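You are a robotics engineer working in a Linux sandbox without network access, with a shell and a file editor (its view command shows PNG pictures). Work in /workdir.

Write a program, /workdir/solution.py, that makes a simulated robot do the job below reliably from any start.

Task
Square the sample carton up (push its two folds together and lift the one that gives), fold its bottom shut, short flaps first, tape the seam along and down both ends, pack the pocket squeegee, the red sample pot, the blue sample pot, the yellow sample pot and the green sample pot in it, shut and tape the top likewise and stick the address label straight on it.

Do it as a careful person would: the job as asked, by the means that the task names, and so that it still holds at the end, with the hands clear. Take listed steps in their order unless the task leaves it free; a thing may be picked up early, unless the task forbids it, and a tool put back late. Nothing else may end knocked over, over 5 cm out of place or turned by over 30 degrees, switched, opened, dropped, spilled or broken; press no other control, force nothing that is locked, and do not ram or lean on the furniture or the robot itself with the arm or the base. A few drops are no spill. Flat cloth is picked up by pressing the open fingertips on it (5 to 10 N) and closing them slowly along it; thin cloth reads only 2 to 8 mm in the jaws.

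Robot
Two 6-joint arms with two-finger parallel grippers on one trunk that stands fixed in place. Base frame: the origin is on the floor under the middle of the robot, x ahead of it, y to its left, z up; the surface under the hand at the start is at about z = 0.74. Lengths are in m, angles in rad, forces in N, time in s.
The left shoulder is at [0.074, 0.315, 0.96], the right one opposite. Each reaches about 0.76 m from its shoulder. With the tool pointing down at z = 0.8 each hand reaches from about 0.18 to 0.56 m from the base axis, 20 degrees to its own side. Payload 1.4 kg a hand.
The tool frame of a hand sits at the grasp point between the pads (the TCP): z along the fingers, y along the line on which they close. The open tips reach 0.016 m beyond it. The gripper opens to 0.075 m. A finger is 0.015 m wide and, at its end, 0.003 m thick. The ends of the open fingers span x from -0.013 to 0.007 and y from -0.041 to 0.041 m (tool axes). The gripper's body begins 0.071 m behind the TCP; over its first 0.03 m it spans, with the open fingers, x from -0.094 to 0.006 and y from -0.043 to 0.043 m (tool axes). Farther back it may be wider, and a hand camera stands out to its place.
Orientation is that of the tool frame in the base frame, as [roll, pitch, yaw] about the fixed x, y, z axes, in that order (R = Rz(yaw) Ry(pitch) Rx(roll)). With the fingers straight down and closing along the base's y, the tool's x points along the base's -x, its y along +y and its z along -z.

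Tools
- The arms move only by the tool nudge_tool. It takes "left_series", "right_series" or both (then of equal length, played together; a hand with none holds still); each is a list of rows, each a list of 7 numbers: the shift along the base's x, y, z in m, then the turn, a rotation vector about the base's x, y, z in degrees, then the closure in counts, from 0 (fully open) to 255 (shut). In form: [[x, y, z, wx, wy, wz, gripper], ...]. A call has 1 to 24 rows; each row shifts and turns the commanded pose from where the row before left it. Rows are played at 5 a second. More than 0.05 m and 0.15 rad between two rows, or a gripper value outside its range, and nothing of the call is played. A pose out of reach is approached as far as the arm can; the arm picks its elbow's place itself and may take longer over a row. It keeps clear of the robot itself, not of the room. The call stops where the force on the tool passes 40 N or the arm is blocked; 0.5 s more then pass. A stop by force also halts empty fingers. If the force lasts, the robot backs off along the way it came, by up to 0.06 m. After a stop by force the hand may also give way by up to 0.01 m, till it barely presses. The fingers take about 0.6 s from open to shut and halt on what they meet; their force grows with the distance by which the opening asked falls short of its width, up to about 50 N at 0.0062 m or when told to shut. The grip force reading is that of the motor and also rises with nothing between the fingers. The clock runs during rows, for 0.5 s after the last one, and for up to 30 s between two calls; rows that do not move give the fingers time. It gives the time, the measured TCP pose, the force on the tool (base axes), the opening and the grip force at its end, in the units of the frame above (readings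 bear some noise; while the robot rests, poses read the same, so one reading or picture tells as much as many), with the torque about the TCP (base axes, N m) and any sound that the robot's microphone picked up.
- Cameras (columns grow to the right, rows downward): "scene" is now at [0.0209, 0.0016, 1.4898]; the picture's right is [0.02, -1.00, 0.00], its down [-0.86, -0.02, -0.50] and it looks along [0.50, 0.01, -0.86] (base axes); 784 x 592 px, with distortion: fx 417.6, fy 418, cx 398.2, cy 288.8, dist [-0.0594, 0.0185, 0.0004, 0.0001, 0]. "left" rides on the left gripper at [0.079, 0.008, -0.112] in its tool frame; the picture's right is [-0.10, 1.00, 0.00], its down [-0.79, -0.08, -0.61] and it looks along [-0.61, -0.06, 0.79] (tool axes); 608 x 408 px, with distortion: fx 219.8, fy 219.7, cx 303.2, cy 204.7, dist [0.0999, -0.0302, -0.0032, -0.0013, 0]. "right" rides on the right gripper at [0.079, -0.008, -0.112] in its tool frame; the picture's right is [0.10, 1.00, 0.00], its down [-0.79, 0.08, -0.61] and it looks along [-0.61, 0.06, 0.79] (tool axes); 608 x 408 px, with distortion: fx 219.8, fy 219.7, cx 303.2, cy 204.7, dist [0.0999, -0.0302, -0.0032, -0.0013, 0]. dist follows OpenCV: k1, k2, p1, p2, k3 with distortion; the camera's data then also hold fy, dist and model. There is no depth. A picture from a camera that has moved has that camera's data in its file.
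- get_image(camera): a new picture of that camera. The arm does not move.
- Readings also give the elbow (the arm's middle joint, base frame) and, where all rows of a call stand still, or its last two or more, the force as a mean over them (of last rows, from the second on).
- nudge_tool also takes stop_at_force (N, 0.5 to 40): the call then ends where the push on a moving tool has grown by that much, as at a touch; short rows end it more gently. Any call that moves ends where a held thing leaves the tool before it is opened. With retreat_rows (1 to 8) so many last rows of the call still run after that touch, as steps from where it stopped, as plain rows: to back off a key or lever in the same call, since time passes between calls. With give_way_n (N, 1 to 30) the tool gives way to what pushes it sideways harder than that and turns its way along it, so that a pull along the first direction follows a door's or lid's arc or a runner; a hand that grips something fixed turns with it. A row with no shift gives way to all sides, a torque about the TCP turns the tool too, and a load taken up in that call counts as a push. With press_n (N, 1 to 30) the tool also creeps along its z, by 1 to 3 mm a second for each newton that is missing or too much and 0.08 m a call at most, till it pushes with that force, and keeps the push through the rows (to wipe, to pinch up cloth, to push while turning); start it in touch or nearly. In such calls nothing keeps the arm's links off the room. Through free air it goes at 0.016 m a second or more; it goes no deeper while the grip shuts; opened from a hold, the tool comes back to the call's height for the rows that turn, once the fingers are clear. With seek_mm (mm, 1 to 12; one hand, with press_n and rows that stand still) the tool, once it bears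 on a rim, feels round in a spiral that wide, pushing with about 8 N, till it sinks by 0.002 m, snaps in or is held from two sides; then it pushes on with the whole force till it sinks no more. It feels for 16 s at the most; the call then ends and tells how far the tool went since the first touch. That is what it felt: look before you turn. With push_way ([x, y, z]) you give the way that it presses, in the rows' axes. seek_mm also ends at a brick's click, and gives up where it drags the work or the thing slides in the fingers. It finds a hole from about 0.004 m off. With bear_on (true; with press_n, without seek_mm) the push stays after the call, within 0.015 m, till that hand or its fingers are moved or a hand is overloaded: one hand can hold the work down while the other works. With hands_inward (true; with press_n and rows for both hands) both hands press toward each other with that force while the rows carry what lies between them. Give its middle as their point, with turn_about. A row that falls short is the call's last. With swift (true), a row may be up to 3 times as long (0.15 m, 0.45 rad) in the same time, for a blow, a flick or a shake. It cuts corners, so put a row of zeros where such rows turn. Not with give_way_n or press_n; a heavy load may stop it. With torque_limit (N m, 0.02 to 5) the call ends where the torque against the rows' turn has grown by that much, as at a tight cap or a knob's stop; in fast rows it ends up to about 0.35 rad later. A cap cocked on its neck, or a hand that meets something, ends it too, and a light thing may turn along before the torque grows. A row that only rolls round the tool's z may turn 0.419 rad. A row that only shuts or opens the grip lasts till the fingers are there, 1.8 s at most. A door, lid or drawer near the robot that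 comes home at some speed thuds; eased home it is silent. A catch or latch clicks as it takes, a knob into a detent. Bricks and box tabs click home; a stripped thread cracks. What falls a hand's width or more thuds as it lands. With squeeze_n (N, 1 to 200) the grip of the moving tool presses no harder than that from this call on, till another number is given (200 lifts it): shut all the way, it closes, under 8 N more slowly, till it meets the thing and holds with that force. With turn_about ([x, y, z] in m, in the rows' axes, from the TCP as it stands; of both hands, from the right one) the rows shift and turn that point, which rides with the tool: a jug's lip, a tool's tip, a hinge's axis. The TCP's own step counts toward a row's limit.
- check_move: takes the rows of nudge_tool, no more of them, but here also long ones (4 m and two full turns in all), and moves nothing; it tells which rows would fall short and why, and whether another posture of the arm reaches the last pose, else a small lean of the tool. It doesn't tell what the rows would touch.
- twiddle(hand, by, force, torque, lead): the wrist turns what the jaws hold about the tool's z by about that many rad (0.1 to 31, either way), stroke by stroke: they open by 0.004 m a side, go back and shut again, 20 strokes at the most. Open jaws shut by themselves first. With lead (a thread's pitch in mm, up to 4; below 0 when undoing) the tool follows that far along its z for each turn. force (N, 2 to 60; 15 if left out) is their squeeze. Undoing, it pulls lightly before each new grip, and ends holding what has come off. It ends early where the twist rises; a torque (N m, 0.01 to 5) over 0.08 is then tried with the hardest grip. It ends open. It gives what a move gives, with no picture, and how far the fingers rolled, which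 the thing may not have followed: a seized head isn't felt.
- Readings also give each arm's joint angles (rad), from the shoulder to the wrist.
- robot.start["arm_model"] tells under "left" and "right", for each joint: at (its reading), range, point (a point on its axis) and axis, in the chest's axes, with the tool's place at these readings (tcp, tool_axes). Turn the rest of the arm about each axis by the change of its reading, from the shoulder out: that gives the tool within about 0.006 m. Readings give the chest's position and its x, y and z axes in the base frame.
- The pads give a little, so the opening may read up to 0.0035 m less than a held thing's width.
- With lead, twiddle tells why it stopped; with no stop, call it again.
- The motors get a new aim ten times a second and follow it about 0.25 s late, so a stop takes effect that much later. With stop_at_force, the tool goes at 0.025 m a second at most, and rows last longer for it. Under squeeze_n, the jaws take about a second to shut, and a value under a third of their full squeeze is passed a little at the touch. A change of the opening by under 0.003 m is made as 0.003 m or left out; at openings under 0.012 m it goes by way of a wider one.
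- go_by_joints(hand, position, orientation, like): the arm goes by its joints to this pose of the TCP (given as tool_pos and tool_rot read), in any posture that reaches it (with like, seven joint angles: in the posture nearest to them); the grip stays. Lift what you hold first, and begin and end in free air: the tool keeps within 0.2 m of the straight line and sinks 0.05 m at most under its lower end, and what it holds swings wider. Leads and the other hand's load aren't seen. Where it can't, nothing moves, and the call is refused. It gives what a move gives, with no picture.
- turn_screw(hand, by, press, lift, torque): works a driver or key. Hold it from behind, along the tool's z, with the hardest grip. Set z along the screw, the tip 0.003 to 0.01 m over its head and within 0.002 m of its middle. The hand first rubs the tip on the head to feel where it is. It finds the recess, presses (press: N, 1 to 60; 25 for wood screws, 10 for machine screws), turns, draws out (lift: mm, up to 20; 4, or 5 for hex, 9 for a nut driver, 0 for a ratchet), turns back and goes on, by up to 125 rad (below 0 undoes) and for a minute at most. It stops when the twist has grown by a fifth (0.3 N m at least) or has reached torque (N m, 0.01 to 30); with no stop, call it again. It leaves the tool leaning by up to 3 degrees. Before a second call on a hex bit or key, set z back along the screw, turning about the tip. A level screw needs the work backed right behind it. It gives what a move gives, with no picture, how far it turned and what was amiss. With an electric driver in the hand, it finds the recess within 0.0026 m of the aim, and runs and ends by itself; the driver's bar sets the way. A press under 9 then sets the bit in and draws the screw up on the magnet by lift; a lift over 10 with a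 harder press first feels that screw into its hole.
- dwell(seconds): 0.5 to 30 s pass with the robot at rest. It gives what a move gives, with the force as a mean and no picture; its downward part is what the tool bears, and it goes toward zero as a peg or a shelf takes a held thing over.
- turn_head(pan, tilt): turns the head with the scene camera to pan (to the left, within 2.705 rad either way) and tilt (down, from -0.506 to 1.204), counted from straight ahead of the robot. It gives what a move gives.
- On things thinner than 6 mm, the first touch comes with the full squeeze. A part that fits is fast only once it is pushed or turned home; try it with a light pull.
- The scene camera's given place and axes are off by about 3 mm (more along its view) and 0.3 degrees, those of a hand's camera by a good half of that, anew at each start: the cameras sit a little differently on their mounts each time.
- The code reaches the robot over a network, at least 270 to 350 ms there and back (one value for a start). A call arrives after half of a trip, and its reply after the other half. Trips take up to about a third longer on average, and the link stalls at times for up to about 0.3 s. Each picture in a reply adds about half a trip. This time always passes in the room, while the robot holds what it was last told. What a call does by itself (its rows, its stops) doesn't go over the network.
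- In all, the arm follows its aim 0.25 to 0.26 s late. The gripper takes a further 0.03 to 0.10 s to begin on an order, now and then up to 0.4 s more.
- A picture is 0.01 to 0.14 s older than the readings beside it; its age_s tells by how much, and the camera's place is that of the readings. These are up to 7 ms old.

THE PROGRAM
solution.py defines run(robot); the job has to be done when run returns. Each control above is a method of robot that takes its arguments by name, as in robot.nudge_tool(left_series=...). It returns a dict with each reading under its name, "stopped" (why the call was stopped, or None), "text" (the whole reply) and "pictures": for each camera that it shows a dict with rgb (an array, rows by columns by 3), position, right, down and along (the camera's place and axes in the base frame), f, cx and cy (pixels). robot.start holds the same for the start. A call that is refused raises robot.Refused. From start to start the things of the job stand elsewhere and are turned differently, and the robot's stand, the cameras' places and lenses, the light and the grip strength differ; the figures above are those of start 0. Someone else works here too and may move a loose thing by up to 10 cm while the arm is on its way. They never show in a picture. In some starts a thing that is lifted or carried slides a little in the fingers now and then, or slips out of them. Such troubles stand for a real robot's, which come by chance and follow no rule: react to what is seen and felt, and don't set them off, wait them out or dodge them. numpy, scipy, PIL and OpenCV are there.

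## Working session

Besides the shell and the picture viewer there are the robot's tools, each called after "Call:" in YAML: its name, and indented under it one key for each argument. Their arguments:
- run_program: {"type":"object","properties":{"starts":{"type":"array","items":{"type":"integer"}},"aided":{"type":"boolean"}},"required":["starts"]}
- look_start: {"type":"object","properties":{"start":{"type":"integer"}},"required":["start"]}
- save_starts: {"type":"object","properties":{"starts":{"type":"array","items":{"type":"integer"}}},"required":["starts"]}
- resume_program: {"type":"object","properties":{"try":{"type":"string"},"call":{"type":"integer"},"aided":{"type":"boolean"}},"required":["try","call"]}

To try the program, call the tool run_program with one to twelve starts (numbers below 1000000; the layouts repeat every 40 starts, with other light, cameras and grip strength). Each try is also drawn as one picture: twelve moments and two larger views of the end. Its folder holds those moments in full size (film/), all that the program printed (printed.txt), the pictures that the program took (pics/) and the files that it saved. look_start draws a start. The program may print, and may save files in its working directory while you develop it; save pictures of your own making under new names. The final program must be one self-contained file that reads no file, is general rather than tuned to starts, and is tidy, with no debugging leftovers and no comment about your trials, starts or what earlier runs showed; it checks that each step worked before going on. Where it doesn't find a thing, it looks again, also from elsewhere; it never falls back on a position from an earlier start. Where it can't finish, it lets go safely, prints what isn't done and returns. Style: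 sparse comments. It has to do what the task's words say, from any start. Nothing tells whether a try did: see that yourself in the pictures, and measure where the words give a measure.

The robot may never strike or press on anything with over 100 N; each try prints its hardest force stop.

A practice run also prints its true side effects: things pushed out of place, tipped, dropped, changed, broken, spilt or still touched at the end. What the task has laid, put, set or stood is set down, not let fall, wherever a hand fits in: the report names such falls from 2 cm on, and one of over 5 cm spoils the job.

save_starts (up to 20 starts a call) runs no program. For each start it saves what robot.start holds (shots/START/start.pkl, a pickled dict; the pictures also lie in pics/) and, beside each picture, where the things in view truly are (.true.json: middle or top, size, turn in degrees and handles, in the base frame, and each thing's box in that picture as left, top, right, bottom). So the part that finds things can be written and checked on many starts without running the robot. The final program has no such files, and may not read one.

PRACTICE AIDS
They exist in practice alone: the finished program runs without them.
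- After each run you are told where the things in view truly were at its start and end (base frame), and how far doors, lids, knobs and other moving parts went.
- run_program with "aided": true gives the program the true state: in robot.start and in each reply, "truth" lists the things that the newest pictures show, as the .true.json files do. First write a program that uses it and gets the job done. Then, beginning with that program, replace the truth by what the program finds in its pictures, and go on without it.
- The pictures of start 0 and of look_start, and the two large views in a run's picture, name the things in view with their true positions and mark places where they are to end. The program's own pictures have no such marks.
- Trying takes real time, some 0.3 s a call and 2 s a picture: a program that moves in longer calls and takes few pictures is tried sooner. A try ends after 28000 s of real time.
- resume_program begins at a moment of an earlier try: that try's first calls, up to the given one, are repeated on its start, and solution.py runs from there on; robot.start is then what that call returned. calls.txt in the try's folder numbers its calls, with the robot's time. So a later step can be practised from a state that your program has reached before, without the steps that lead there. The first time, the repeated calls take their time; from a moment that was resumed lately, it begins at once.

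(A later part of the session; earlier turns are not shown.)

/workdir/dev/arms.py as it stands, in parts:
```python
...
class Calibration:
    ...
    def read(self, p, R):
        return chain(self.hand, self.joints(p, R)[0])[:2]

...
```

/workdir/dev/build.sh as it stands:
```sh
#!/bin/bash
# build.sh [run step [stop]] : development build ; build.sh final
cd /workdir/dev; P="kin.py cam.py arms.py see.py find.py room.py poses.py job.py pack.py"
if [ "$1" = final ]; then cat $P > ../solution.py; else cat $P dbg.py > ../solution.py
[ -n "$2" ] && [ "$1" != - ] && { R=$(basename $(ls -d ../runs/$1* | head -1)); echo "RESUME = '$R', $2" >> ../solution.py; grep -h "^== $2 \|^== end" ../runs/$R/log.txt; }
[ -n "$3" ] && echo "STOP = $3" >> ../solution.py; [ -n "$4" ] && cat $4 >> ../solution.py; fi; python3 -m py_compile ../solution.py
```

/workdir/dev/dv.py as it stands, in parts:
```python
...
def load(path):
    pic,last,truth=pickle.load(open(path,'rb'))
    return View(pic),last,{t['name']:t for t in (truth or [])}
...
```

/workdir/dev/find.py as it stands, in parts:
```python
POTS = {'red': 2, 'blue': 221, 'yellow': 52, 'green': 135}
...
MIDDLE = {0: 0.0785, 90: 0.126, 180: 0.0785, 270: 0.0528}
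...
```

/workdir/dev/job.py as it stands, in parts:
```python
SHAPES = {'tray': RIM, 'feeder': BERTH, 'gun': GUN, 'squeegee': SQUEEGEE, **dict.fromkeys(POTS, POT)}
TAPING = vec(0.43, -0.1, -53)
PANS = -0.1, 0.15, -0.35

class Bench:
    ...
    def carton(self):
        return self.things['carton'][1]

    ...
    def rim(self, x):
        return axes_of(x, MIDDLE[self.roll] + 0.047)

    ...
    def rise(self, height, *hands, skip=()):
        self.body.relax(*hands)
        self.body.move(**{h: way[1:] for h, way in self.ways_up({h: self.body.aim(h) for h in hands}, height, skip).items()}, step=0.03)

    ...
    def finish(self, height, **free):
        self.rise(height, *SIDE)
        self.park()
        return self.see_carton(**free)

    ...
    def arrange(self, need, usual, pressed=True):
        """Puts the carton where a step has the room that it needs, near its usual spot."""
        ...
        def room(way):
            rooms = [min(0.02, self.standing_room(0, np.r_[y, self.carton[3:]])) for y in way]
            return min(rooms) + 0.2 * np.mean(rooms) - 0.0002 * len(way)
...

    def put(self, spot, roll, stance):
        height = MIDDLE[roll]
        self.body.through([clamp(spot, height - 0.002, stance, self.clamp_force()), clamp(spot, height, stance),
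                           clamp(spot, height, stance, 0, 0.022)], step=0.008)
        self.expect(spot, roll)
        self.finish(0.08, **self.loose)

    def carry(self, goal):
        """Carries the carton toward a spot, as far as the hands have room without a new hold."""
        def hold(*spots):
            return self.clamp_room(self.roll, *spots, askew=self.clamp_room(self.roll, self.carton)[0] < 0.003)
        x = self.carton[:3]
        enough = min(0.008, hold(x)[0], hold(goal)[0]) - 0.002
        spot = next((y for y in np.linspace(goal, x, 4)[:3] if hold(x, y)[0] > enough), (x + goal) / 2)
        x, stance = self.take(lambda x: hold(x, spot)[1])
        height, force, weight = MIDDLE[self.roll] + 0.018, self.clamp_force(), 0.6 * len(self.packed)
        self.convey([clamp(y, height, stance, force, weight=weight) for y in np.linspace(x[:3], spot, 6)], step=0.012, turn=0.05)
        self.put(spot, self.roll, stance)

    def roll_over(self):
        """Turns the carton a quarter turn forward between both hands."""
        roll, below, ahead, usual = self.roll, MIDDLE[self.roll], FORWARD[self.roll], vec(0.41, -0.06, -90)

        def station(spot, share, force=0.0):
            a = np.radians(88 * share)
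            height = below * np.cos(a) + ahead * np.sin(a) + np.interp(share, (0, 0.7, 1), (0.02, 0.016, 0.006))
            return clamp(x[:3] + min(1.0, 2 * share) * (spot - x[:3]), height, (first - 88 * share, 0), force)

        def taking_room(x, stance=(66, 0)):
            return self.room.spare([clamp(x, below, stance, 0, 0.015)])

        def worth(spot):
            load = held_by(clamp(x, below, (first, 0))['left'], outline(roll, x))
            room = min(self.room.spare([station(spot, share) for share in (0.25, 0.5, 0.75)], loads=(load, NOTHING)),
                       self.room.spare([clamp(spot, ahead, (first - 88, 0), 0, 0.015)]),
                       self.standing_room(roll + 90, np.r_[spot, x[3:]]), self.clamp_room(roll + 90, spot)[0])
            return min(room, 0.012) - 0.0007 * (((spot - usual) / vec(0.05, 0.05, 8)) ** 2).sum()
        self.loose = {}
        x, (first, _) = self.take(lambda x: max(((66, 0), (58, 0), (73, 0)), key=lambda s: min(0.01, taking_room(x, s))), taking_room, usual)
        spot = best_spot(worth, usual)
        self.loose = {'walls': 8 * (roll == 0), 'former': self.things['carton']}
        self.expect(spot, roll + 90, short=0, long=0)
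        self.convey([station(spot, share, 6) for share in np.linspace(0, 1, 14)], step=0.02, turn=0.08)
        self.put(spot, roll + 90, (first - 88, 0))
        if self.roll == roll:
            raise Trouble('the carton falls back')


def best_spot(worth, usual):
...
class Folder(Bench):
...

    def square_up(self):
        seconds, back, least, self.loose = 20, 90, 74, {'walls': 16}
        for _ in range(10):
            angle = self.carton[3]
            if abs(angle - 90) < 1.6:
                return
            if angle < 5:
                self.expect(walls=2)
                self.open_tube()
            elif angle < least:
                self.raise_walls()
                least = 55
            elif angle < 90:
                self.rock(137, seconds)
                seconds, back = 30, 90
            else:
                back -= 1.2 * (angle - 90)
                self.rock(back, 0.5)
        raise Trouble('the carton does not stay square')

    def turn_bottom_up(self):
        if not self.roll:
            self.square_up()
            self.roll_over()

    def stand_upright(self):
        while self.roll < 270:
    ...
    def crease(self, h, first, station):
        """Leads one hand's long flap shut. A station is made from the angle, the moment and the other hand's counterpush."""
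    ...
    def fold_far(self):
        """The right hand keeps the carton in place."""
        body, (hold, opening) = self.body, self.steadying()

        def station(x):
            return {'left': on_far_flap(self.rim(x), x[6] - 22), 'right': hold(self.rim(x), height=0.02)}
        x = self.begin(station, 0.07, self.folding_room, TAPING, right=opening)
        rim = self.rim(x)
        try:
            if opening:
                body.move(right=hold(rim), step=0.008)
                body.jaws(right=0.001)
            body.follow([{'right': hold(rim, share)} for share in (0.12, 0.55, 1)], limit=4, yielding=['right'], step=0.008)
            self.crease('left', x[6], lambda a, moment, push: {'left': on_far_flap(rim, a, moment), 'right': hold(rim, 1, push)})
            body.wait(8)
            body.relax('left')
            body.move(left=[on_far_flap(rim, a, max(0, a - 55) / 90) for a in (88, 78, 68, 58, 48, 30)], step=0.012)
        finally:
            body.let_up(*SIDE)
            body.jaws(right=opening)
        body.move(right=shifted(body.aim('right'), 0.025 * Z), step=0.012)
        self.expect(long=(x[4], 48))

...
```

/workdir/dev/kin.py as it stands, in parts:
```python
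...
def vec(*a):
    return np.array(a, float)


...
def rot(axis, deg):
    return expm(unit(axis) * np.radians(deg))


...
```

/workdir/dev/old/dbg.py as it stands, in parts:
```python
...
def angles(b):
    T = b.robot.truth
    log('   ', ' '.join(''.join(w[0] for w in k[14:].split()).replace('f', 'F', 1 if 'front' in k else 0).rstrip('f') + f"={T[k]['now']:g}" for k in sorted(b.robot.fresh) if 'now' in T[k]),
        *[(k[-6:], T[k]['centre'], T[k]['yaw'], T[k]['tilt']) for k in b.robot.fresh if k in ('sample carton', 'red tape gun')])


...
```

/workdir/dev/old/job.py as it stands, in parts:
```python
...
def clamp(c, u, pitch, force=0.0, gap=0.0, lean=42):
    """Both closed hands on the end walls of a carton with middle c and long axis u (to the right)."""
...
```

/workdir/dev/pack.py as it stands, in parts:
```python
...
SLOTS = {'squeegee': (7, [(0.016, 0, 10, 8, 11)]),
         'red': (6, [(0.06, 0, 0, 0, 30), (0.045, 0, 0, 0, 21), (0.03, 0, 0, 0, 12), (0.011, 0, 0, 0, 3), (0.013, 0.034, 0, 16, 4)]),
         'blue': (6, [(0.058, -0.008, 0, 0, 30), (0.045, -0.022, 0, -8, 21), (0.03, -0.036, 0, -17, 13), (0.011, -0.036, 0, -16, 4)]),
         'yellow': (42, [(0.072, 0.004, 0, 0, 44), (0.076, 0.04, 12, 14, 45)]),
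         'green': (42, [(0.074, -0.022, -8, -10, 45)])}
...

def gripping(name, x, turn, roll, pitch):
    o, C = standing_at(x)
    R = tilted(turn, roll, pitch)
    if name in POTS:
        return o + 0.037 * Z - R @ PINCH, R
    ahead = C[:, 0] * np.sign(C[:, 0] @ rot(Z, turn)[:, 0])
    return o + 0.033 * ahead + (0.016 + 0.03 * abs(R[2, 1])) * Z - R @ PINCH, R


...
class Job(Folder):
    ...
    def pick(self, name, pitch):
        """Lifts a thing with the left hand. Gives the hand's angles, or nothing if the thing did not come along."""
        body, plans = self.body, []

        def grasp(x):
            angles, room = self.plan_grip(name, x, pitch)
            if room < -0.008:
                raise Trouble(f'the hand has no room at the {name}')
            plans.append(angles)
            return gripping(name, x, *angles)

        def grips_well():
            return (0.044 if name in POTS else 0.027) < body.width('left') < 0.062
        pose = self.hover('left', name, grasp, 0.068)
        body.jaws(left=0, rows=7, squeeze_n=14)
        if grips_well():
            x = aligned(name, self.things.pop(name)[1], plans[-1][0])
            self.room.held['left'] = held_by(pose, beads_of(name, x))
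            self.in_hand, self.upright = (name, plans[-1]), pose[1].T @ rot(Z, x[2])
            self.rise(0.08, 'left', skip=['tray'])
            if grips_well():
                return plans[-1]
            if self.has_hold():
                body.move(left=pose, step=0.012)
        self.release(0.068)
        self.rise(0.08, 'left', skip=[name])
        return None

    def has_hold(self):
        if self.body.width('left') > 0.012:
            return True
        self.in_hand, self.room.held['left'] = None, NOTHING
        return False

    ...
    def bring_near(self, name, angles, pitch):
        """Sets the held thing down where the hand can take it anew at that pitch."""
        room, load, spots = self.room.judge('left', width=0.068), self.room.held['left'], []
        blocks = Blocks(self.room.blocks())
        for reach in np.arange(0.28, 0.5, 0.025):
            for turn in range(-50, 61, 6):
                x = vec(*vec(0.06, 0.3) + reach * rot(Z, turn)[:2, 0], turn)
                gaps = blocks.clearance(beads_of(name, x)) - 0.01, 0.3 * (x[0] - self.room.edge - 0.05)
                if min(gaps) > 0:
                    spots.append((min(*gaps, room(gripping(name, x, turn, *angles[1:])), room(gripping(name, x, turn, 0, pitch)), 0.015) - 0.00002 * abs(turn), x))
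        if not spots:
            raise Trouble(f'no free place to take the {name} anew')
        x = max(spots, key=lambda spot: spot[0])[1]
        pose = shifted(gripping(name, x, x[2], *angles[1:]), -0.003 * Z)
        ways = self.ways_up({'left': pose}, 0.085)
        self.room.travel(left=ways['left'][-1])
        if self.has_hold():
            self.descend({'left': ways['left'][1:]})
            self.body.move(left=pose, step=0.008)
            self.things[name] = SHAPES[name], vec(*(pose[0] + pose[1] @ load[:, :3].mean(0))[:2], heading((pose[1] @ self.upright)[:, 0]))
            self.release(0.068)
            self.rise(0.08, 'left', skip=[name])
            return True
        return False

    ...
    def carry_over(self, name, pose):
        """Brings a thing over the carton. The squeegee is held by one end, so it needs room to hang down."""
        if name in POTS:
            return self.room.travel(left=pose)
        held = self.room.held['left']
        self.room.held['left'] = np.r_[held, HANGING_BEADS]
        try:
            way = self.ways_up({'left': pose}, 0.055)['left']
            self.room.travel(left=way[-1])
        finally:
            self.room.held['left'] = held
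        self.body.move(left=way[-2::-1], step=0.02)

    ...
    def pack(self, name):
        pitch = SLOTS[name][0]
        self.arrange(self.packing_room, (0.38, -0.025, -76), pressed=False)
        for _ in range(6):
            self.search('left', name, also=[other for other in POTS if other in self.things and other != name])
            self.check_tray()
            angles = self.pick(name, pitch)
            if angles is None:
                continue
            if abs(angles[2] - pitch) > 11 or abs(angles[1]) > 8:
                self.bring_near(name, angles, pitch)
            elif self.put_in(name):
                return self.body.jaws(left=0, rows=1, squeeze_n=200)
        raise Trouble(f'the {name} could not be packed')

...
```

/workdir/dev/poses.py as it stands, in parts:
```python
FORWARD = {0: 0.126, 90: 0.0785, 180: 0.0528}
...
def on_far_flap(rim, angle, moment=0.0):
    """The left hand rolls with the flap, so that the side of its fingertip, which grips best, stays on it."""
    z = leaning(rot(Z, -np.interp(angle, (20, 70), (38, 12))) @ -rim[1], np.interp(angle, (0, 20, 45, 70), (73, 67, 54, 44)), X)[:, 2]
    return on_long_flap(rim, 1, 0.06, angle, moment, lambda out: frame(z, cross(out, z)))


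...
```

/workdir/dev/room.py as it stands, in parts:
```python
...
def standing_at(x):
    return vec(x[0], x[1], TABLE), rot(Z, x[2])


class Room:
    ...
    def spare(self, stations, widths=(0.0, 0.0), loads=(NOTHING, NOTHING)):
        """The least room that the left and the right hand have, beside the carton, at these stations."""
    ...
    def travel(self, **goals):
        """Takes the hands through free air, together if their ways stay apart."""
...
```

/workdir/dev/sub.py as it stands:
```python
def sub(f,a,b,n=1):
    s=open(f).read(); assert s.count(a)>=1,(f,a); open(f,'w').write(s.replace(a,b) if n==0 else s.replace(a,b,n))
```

```bash
cd /workdir/dev; grep -n "SQUEEGEE" *.py | grep -v "^old" | grep "^find\|^poses\|^pack\|^job\|^see" | cut -c1-260; sed -n '/^def find_pot/,/^def find_label/p' find.py; cat dbg.py | head -120
```

```text
find.py:97:SQUEEGEE = Shape([((0, 0.011, 0.015), (0.045, 0.016, 0.011)), ((0, -0.016, 0.015), (0.045, 0.011, 0.003))])
find.py:276:        x, share = fit(view, SQUEEGEE, guess, (0.016, 0.016, 9), others, 500)
find.py:277:        tops = (view.sample(c + np.linspace(-0.03, 0.03, 7)[None, :, None] * R[:, 0] + half[2] * Z) for c, R, half, _ in SQUEEGEE.blocks(x))
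job.py:3:SHAPES = {'tray': RIM, 'feeder': BERTH, 'gun': GUN, 'squeegee': SQUEEGEE, **dict.fromkeys(POTS, POT)}
pack.py:35:    return carried(POT_BEADS if name in POTS else SQUEEGEE_BEADS, *standing_at(x))
poses.py:15:SQUEEGEE_BEADS = np.concatenate([beads((-0.042, y, z), (0.042, y, z), 0.003, 7) for y in (-0.024, 0, 0.024) for z in (0.007, 0.023)])
def find_pot(view, colour, avoid=lambda p: False):
    grid, hue, sat, val = top_view(view, TABLE + 0.046)
    if colour == 'yellow':
        mask = near_hue(hue, 54, 12) & (sat > np.where(val > 0.93, 0.2, 0.42))
    else:
        mask = near_hue(hue, POTS[colour], 12 if colour == 'red' else 24) & (sat > np.where(val > 0.85, 0.13, 0.28))
    mask &= (val > 0.2) & (grid[..., 1] > -0.22)
    lid, fits = mask | (val > 0.96), []
    for patch in patches(grid, mask, 90):
        if np.ptp(patch @ long_way(patch)) < 0.11 and not avoid(patch.mean(0)):
            ahead = unit(patch.mean(0) - view.p[:2])
            for beyond, span in ((0, 0.034), (0.004, 0.008), (0.016, 0.008)):
                x, share = fit(view, POT, (*patch.mean(0) + beyond * ahead, 0), (span, span, 0), count=600)
                away = np.linalg.norm(grid[..., :2] - x[:2], axis=-1)
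                fits.append((x, share * lid[away < 0.024].mean() ** 2 * min(1.0, mask[away < 0.045].sum() / 150)))
    return surest(fits, 0.55)


def find_squeegee(view, pots=(), avoid=lambda p: False):
    """Looks for the yellow blade; where glare bleaches it, for the outline."""
    grid, hue, sat, val = top_view(view, TABLE + 0.018)
    yellow, others = near_hue(hue, 48, 13) & (val > 0.35), [b for x in pots for b in POT.blocks(x)]

    def strips(*masks):
        for patch in (patch for mask in masks for patch in patches(grid, mask & (grid[..., 1] > -0.22), 200)):
            d = long_way(patch)
            length, width = np.ptp(patch @ d), np.ptp(patch @ vec(-d[1], d[0]))
            if 0.06 < length < 0.11 and width < 0.7 * length:
                yield from ((*patch.mean(0) + 0.011 * s * vec(-d[1], d[0]), heading(s * d)) for s in (-1, 1))

    def judged(guess):
        x, share = fit(view, SQUEEGEE, guess, (0.016, 0.016, 9), others, 500)
        tops = (view.sample(c + np.linspace(-0.03, 0.03, 7)[None, :, None] * R[:, 0] + half[2] * Z) for c, R, half, _ in SQUEEGEE.blocks(x))
        wood, blade = (cv2.cvtColor(top / np.float32(255), cv2.COLOR_RGB2HSV)[0].mean(0) for top in tops)
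        if blade[1] > wood[1] + 0.08 and wood[2] > 0.7 * blade[2] and near_hue(wood[0], 40, 22) and near_hue(blade[0], 52, 15):
            return x, share
        return x, (share - 0.24) * (min(wood[2], blade[2]) > 0.93)
    beside_pots = [(*np.mean(pots, 0)[:2] - 0.12 * rot(Z, turn)[:2, 1], turn) for turn in range(0, 360, 12) if pots]
    for guesses in (strips(*(yellow & (sat > level) for level in (0.36, 0.5, 0.62))), strips(yellow & (sat > 0.1) & (val > 0.93), val > 0.97), beside_pots):
        x = surest([judged(guess) for guess in guesses if not avoid(guess[:2])], 0.5)
        if x is not None:
            return x
    return None


def find_label(view):


import pickle, time, os, sys, traceback
np.set_printoptions(precision=4, suppress=True, linewidth=200)
LOG = open('log.txt', 'w')
SEEN = .6
RESUME, STOP, T0 = None, 99, time.time()


def log(*a):
    print(*a, file=LOG, flush=True)


class Counted:
    def __init__(self, robot, n=0):
        self._r, self.n, self.start, self.Refused = robot, n, robot.start, robot.Refused
        self.truth = {t['name']: t for t in robot.start.get('truth') or []}
        self.fresh = []

    def __getattr__(self, name):
        f = getattr(self._r, name)

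        def g(**kw):
            r = f(**kw)
            self.n += 1
            if r.get('truth'):
                self.fresh = [t['name'] for t in r['truth']]
                self.truth.update({t['name']: t for t in r['truth']})
            if name != 'get_image':
                extra = [l[:150] for l in r['text'].split('\n') if not l.startswith(('time_s', 'left_', 'right_', 'chest', 'head pan', 'left joints', 'right joints', 'stops so far', 'heard: rip'))]
                if any(extra):
                    log(f'  #{self.n} {name}', extra)
                TRACE.write(f'#{self.n} {name} {sys._getframe(2).f_code.co_name} {callers()} {state(JOB.body, r)} {"RIP" * ("rip" in r["text"].split())}\n'); TRACE.flush()
            return r
        return g


TRACE = open('trace.txt', 'w')


def callers():
    f, out = sys._getframe(2), []
    while f:
        if isinstance(f.f_locals.get('self'), Bench) and not f.f_code.co_name.startswith(('_', '<')): out.append(f.f_code.co_name)
        f = f.f_back
    return '<'.join(out[:3])


def state(b, r):
    b.last, s = r if 'left_tool_pos' in r else b.last, ''
    for h in SIDE:
        (p, R), (p0, R0) = b.pose(h), b.aim(h)
        if np.linalg.norm(p0 - PARK[h][0]) > .01:
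            s += f' | {h[0]} {(p * 1000).round().astype(int)} lag {((p - p0) * 1000).round().astype(int)} {np.degrees(np.linalg.norm(logm(R @ R0.T))):.0f}d F {np.array(b.last[h + "_force"]).round().astype(int)} w{b.width(h) * 1000:.0f}'
    return f't={b.last["time_s"]:.0f}' + s


def _wrap(owner, name, after):
    f = owner[name] if isinstance(owner, dict) else getattr(owner, name)

    def _g(*a, **k):
        r = f(*a, **k)
        after(r, *a, **k)
        return r
    owner.__setitem__(name, _g) if isinstance(owner, dict) else setattr(owner, name, _g)


def _saved(v, b, camera='scene'):
    v.n = n = b.robot.n; b.robot.view = v
    v.truth = {k: b.robot.truth[k] for k in b.robot.fresh}
    os.makedirs('v', exist_ok=True)
    v.things = {k: (getattr(s, 'roll', None), x) for k, (s, x) in JOB.things.items()}
    pickle.dump(v.__dict__, open(f'v/{n:04d}_{camera}.pkl', 'wb'))


def truth_of(view):
    T = view.truth
    ang = ' '.join(''.join(w[0] for w in k[14:].split()).replace('f', 'F', 1 if 'front' in k else 0).rstrip('f') + f"={T[k]['now']:.0f}" for k in sorted(T) if 'now' in T[k] and abs(T[k]['now']) > 1.5)
    P = {k[14:].split()[0]: vec(*T[k]['centre']) for k in T if k.endswith('wall')}
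    if 'sample carton' in T: P['front'] = vec(*T['sample carton']['centre'])
    for a, b, turn in (('left', 'right', 0), ('front', 'back', None)):
        if a in P and b in P:
            return f'{((P[a] + P[b]) * 500).round().astype(int)} {heading(P[b] - P[a]):.1f} {ang}'
    return ang


def fx(x):
    return '[' + ' '.join(f'{v:.0f}' for v in np.multiply(x[:2], 1000)) + ' ' + ' '.join(f'{v:.1f}' if i < 2 else f'{v:.0f}' for i, v in enumerate(x[2:])) + ']'


SHARES = []
_wrap(Body, 'look', _saved)
_wrap(Bench, 'look', lambda v, job, *a: callers().split('<')[0] not in ('locate', 'views', 'calibrate', 'take_stock', 'in_place') and log(f'  #{v.n} look', truth_of(v)))
_wrap(globals(), 'fit', lambda r, *a, **k: SHARES.append(round(r[1], 2)))


def _located(r, job, pan=None, **free):
    view = job.body.robot.view
    if r[0].roll != job.roll: log('  ** roll is', r[0].roll)
    r = r[1:]
    log(f'  #{view.n} {callers().split("<")[0]} {fx(r[0])} {r[1]:.2f} {"" if r[1] > SEEN else "NOT FOUND"} | T {truth_of(view)}'); SHARES.clear()


TRUE_NAME = {'gun': 'red tape gun', 'feeder': 'address label', 'squeegee': 'pocket squeegee', 'tray': 'goods tray', **{c: c + ' sample pot' for c in POTS}}


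def off(job, name):
    t, x = job.body.robot.truth.get(TRUE_NAME[name]), job.things[name][1]
    return f'{name} {fx(x)}' + (f' err {fx((*(x[:2] - t["centre"][:2]), ((x[2] - t["yaw"] + 180) % 360 - 180) * (name not in POTS)))}' if t else '')


def _moved(r, b, left=None, right=None, **kw):
    for h, w in (('left', left), ('right', right)):
        if w is None: continue
        w = w if isinstance(w, list) else [w]
        ms = [b.cal[h].joints(*p[:2]) for p in w]
        k = int(np.argmin([m for _, m in ms])); q, m = ms[k]
        if m < 0.055:
            log(f'  !! #{b.robot.n} {callers()} {h} margin {m:.2f} at {k}/{len(w)} j{int(np.argmin(np.minimum(q - Q_MIN, Q_MAX - q))) + 1}')
```

```bash
cd /workdir/dev; cat > q1.py <<'E'
import glob, pickle, numpy as np, re
np.set_printoptions(precision=0, suppress=True)
for d in sorted(glob.glob('../runs/07[4-9]_*') + glob.glob('../runs/080_*')):
    try: T = open(d + '/trace.txt').read().split('\n')
    except Exception: continue
    ns = [int(l.split()[0][1:]) for l in T if 'lower_in' in l]
    out = []
    for f in sorted(glob.glob(d + '/v/*scene.pkl')):
        n = int(f.split('/')[-1][:4])
        if not any(abs(n - m) < 2 for m in ns): continue
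        v = pickle.load(open(f, 'rb'))
        p, R, w = v['hands']['left']
        for k, t in v['truth'].items():
            if ('squee' in k or 'pot' in k) and t['centre'][2] > .83:
                out.append(k[:3] + str((np.array(t['centre']) - p) @ R * 1000).replace('.', '').replace('  ', ' '))
    if out: print(d[8:], *out)
E
python3 q1.py
```

```text
076_start64 poc[32 2 5] red[-1 2 19] blu[-1 2 19] yel[ 9 1 14] gre[ 8 2 15]
076_start66 poc[33 3 5] red[ 2 4 16] blu[ 2 4 18] yel[ 8 3 12] gre[ 7 3 12]
076_start67 poc[26 1 22] poc[31 -7 22] poc[23 0 28] poc[29 -7 27] poc[26 -1 29] red[-7 1 22] blu[-2 -1 24] yel[ 5 -1 17] gre[ 7 1 18] gre[ 9 -7 15] gre[ 6 0 18]
076_start68 poc[25 -0 3] red[-1 2 21] blu[-4 0 20] yel[ 5 -1 17] gre[ 8 1 17]
076_start69 poc[27 3 4] red[-3 5 17] blu[-4 4 18] yel[ 9 4 16] gre[ 7 5 16]
076_start70 poc[30 -1 4] red[-1 -0 18] blu[-2 -1 18] yel[ 7 -1 15] gre[ 6 0 15]
076_start71 poc[32 -3 5] red[ 2 -2 17] blu[-1 -3 18] yel[ 8 -2 13] gre[ 7 -2 15]
076_start72 poc[33 -0 5] red[-1 -1 17] blu[-1 -1 15] yel[ 3 -0 13] gre[ 5 0 14]
076_start74 poc[33 1 5] red[-1 0 18] blu[-1 -1 19] yel[ 7 -1 16] gre[ 8 0 15]
076_start75 poc[28 1 10] red[-3 2 19] blu[-4 2 19] yel[ 5 2 16] gre[ 2 3 17]
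076_start76 poc[33 3 3] red[ 4 2 17] blu[ 5 2 19] yel[ 8 3 13] gre[11 2 11]
080_start40 poc[27 -0 13] red[-2 0 19] blu[ 0 -1 18] yel[ 7 -0 18] gre[11 0 16]
080_start55 poc[32 -5 2] red[ 1 -1 20] blu[-0 -3 22] yel[ 8 -3 15] gre[ 9 -0 16]
080_start59 poc[30 1 6] red[-0 1 22] blu[-2 1 19] yel[ 9 1 17] gre[ 5 2 16]
080_start64 poc[32 2 8] red[-1 2 19] blu[-0 3 21] yel[10 2 14] gre[10 2 16]
080_start73 poc[32 -2 6] red[-1 -2 19] blu[-1 -1 16] yel[ 8 -2 15] gre[ 7 -1 14]
080_start75 poc[27 0 6] red[-3 1 19] blu[-4 2 18] yel[ 4 2 16] gre[ 6 3 15]
080_start77 poc[30 -1 4] red[-1 2 19] blu[-2 1 18] yel[ 7 1 19] gre[ 9 3 15]
080_start78 poc[28 -0 7] red[ 0 1 21] blu[-2 0 19] yel[ 8 -1 15] gre[ 6 0 17]
080_start79 poc[31 -1 5] red[ 0 -2 20] blu[ 2 -1 20] yel[ 6 -2 17] gre[ 8 -0 16]
```

```bash
cd /workdir/dev; cat > q2.py <<'E'
from sub import sub
sub('pack.py', '''def gripping(name, x, turn, roll, pitch):
    o, C = standing_at(x)
''', '''def packable(name, roll, pitch):
    return abs(pitch - SLOTS[name][0]) <= 11 and abs(roll) <= 8


def gripping(name, x, turn, roll, pitch):
    """The hand's pose on a thing. The squeegee is fetched by its middle and packed by its far end."""
    o, C = standing_at(x)
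''')
sub('pack.py', '''    ahead = C[:, 0] * np.sign(C[:, 0] @ rot(Z, turn)[:, 0])
''', '''    ahead = C[:, 0] * np.sign(C[:, 0] @ rot(Z, turn)[:, 0]) * packable(name, roll, pitch)
''')
sub('pack.py', '''            if abs(angles[2] - pitch) > 11 or abs(angles[1]) > 8:
''', '''            if not packable(name, *angles[1:]):
''')
sub('pack.py', '''            self.rise(0.08, 'left', skip=['tray'])
''', '''            self.rise(0.08 if name in POTS else 0.12, 'left', skip=['tray'])
''')
sub('pack.py', '''        self.room.travel(left=ways['left'][-1])
        if self.has_hold():
''', '''        self.carry_over(name, ways['left'][-1])
        if self.has_hold():
''')
sub('pack.py', '''"""Brings a thing over the carton. The squeegee is held by one end, so it needs room to hang down."""''', '''"""Brings the held thing to a pose in the air, with room for the squeegee to hang down."""''')
sub('job.py', '''    def put(self, spot, roll, stance):''', '''    def put(self, spot, roll, stance, **free):''')
sub('job.py', '''        self.finish(0.08, **self.loose)''', '''        self.finish(0.08, **free)''')
sub('job.py', '''        self.put(spot, self.roll, stance)
''', '''        self.put(spot, self.roll, stance, walls=16 * (self.roll == 0))

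    def rolling_room(self, x, stance=(66, 0)):
        return self.room.spare([clamp(x, MIDDLE[self.roll], stance, 0, 0.015)])
''')
sub('job.py', '''        roll, below, ahead, usual = self.roll, MIDDLE[self.roll], FORWARD[self.roll], vec(0.41, -0.06, -90)
''', '''        roll, below, ahead = self.roll, MIDDLE[self.roll], FORWARD[self.roll]
''')
sub('job.py', '''        def taking_room(x, stance=(66, 0)):
            return self.room.spare([clamp(x, below, stance, 0, 0.015)])

''', '')
sub('job.py', '''(((spot - usual) / vec(0.05, 0.05, 8))''', '''(((spot - ROLLING) / vec(0.05, 0.05, 8))''')
sub('job.py', '''key=lambda s: min(0.01, taking_room(x, s))), taking_room, usual)
        spot = best_spot(worth, usual)''', '''key=lambda s: min(0.01, self.rolling_room(x, s))),
                                  self.rolling_room, ROLLING)
        spot = best_spot(worth, ROLLING)''')
sub('job.py', '''        self.put(spot, roll + 90, (first - 88, 0))''', '''        self.put(spot, roll + 90, (first - 88, 0), **self.loose)''')
sub('job.py', '''TAPING = vec(0.43, -0.1, -53)
''', '''ROLLING, TAPING = vec(0.41, -0.06, -90), vec(0.43, -0.1, -53)
''')
sub('job.py', '''    def square_up(self):''', '''    def square_up(self, within=1.6):''')
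sub('job.py', '''abs(angle - 90) < 1.6:''', '''abs(angle - 90) < within:''')
sub('job.py', '''            self.square_up()
            self.roll_over()''', '''            self.square_up()
            self.arrange(self.rolling_room, ROLLING)
            self.square_up(2.5)
            self.roll_over()''')
sub('job.py', '''on_far_flap(self.rim(x), x[6] - 22), 'right': hold''', '''on_far_flap(self.rim(x), min(x[6], 0) - 22), 'right': hold''')
sub('job.py', '''self.crease('left', x[6], lambda''', '''self.crease('left', min(x[6], 0), lambda''')
E
python3 q2.py; ./build.sh - 0 99; sed -n 120,220p dbg.py; cat lg.sh
```

```text
def _arranged(r, job, need, usual, pressed=True):
    log(f'  arranged {fx(job.carton[:3])} need {need(job.carton) * 1000:.0f} stand {job.standing_room(job.roll, job.carton, pressed) * 1000:.0f} clamp {job.clamp_room(job.roll, job.carton)[0] * 1000:.0f}')


def _packed(r, job, name):
    o, C = standing_at(job.carton); T = job.body.robot.truth
    log(f'  put_in {r}', {k[0]: fx((*(C.T @ (vec(*T[TRUE_NAME[k]]['centre']) - o))[:2], T[TRUE_NAME[k]]['centre'][2] * 1000, T[TRUE_NAME[k]]['tilt'], (T[TRUE_NAME[k]]['yaw'] - job.carton[2]) * (k not in POTS))) for k in job.packed if TRUE_NAME[k] in T})


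def _released(way, job, x, pose):
    room = job.room.judge('left', ['carton'], 0.061, job.room.held['left'], WELL.blocks(x[:3]))
    log(f'  way room {[round(room(p) * 1000) for p in way]}')


_wrap(Bench, 'locate', _located)
_wrap(globals(), 'taped_share', lambda r, *a: log('  taped', r))
_wrap(globals(), 'paper_share', lambda r, *a: log(f'  paper {r:.2f}'))
_wrap(Bench, 'search', lambda r, job, h, *names, **k: log('  search', '; '.join(off(job, n) for n in names)))
_wrap(Bench, 'arrange', _arranged)
_wrap(Folder, 'hover', lambda r, job, h, name, *a: log(f'  #{job.body.robot.n} hover', off(job, name), max(SHARES[-3:])))
_wrap(Job, 'plan_grip', lambda r, job, name, *a: log(f'  grip {name} {r[0].round()} room {r[1] * 1000:.0f}'))
_wrap(Job, 'lower_in', lambda r, job, n: r or log(f'  #{job.body.robot.n} lower_in failed'))
_wrap(globals(), 'still_there', lambda r, *a: r < .88 and log(f'  #{JOB.body.robot.n} still_there {r:.2f}'))
_wrap(Job, 'put_in', _packed)
_wrap(Body, 'move', _moved)
_let_go = Job.let_go
Job.let_go = lambda job, final: (log(f'  ** #{job.body.robot.n} TROUBLE', sys.exc_info()[1], '<'.join(f.name for f in traceback.extract_tb(sys.exc_info()[2])[::-1] if f.name[0] not in '_<')), _let_go(job, final))
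_wrap(Room, 'route', lambda r, room, h, goal: r[1] < -0.004 and log(f'  !! route {h} {callers()} {r[1] * 1000:.0f}'))


def keep(job, i):
    b = job.body
    d = {k: v for k, v in b.__dict__.items() if k not in ('robot', 'cal', 'last')}
    more = {k: v for k, v in job.__dict__.items() if k not in ('body', 'room', 'things', 'view', 'seen', 'loose')}
    more['backdrops'] = {p: {**v.__dict__, 'slopes': {}} for p, v in job.backdrops.items()}
    things = {k: (getattr(s, 'roll', None), x) for k, (s, x) in job.things.items()}
    room = {k: v for k, v in job.room.__dict__.items() if k not in ('body', 'things', 'known', 'trunk')}
    pickle.dump((d, {h: c.x for h, c in b.cal.items()}, b.robot.n, b.robot.truth, more, things, room), open(f'state_{i}.pkl', 'wb'))


def run(robot):
    global JOB
    JOB = job = Job(Counted(robot))
    b, first = job.body, 0
    if RESUME:
        first = RESUME[1]
        d, cal, b.robot.n, b.robot.truth, more, things, room = pickle.load(open(f'/workdir/runs/{RESUME[0]}/state_{first}.pkl', 'rb'))
        b.__dict__.update(d); job.__dict__.update(more); room['fixed'] = job.room.fixed + [f for f in room['fixed'] if f[0][0] > .3]; job.room.__dict__.update(room)
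        b.cal = {h: Calibration(h, x) for h, x in cal.items()}
        for p in PANS:
            v = View.__new__(View); v.__dict__.update(more['backdrops'][p] if 'backdrops' in more else pickle.load(open('/workdir/runs/048_start16/v/0036_scene.pkl', 'rb')))
            if 'backdrops' not in more: v.backdrop = None; backdrop(v, v.things['carton'][1])
            job.backdrops[p] = v
        job.things.update({k: (SHAPES[k] if r is None else Carton(r), x) for k, (r, x) in things.items()})
        job.packed = list(job.packed); job.see_carton()
    for i, (text, step) in list(enumerate(job.steps()))[first:STOP]:
        keep(job, i)
        log(f'== {i} {text} call {b.robot.n} t={b.last["time_s"]:.0f} real {time.time() - T0:.0f}')
        try:
            job.attempt(step)
            if i == 0: log('  edge', round(job.room.edge, 3), 'poster', [p[0].round(3) for p in job.room.fixed[4:]])
        except Exception:
            log(traceback.format_exc()[-900:])
            return
    keep(job, i + 1)
    log(f'== end call {b.robot.n} t={b.last["time_s"]:.0f} real {time.time() - T0:.0f}')
#!/bin/bash
# lg.sh run_start first_step last_step : compact log
awk -v a=$2 -v b=${3:-$2} '/^== [0-9]/{s=$2+0} s>=a&&s<=b' /workdir/runs/$1/log.txt | sed 's/see_carton/see/; s/ real [0-9]*//; s/ b[wb]=9[0-9]//g; s/ [Flr]b=\(89\|90\|91\)//g; s/\[ */[/g; s/  */ /g; s/ nudge_tool//; s/ hand out of reach, approached as far as the arm can//' | cut -c1-${W:-150}
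```

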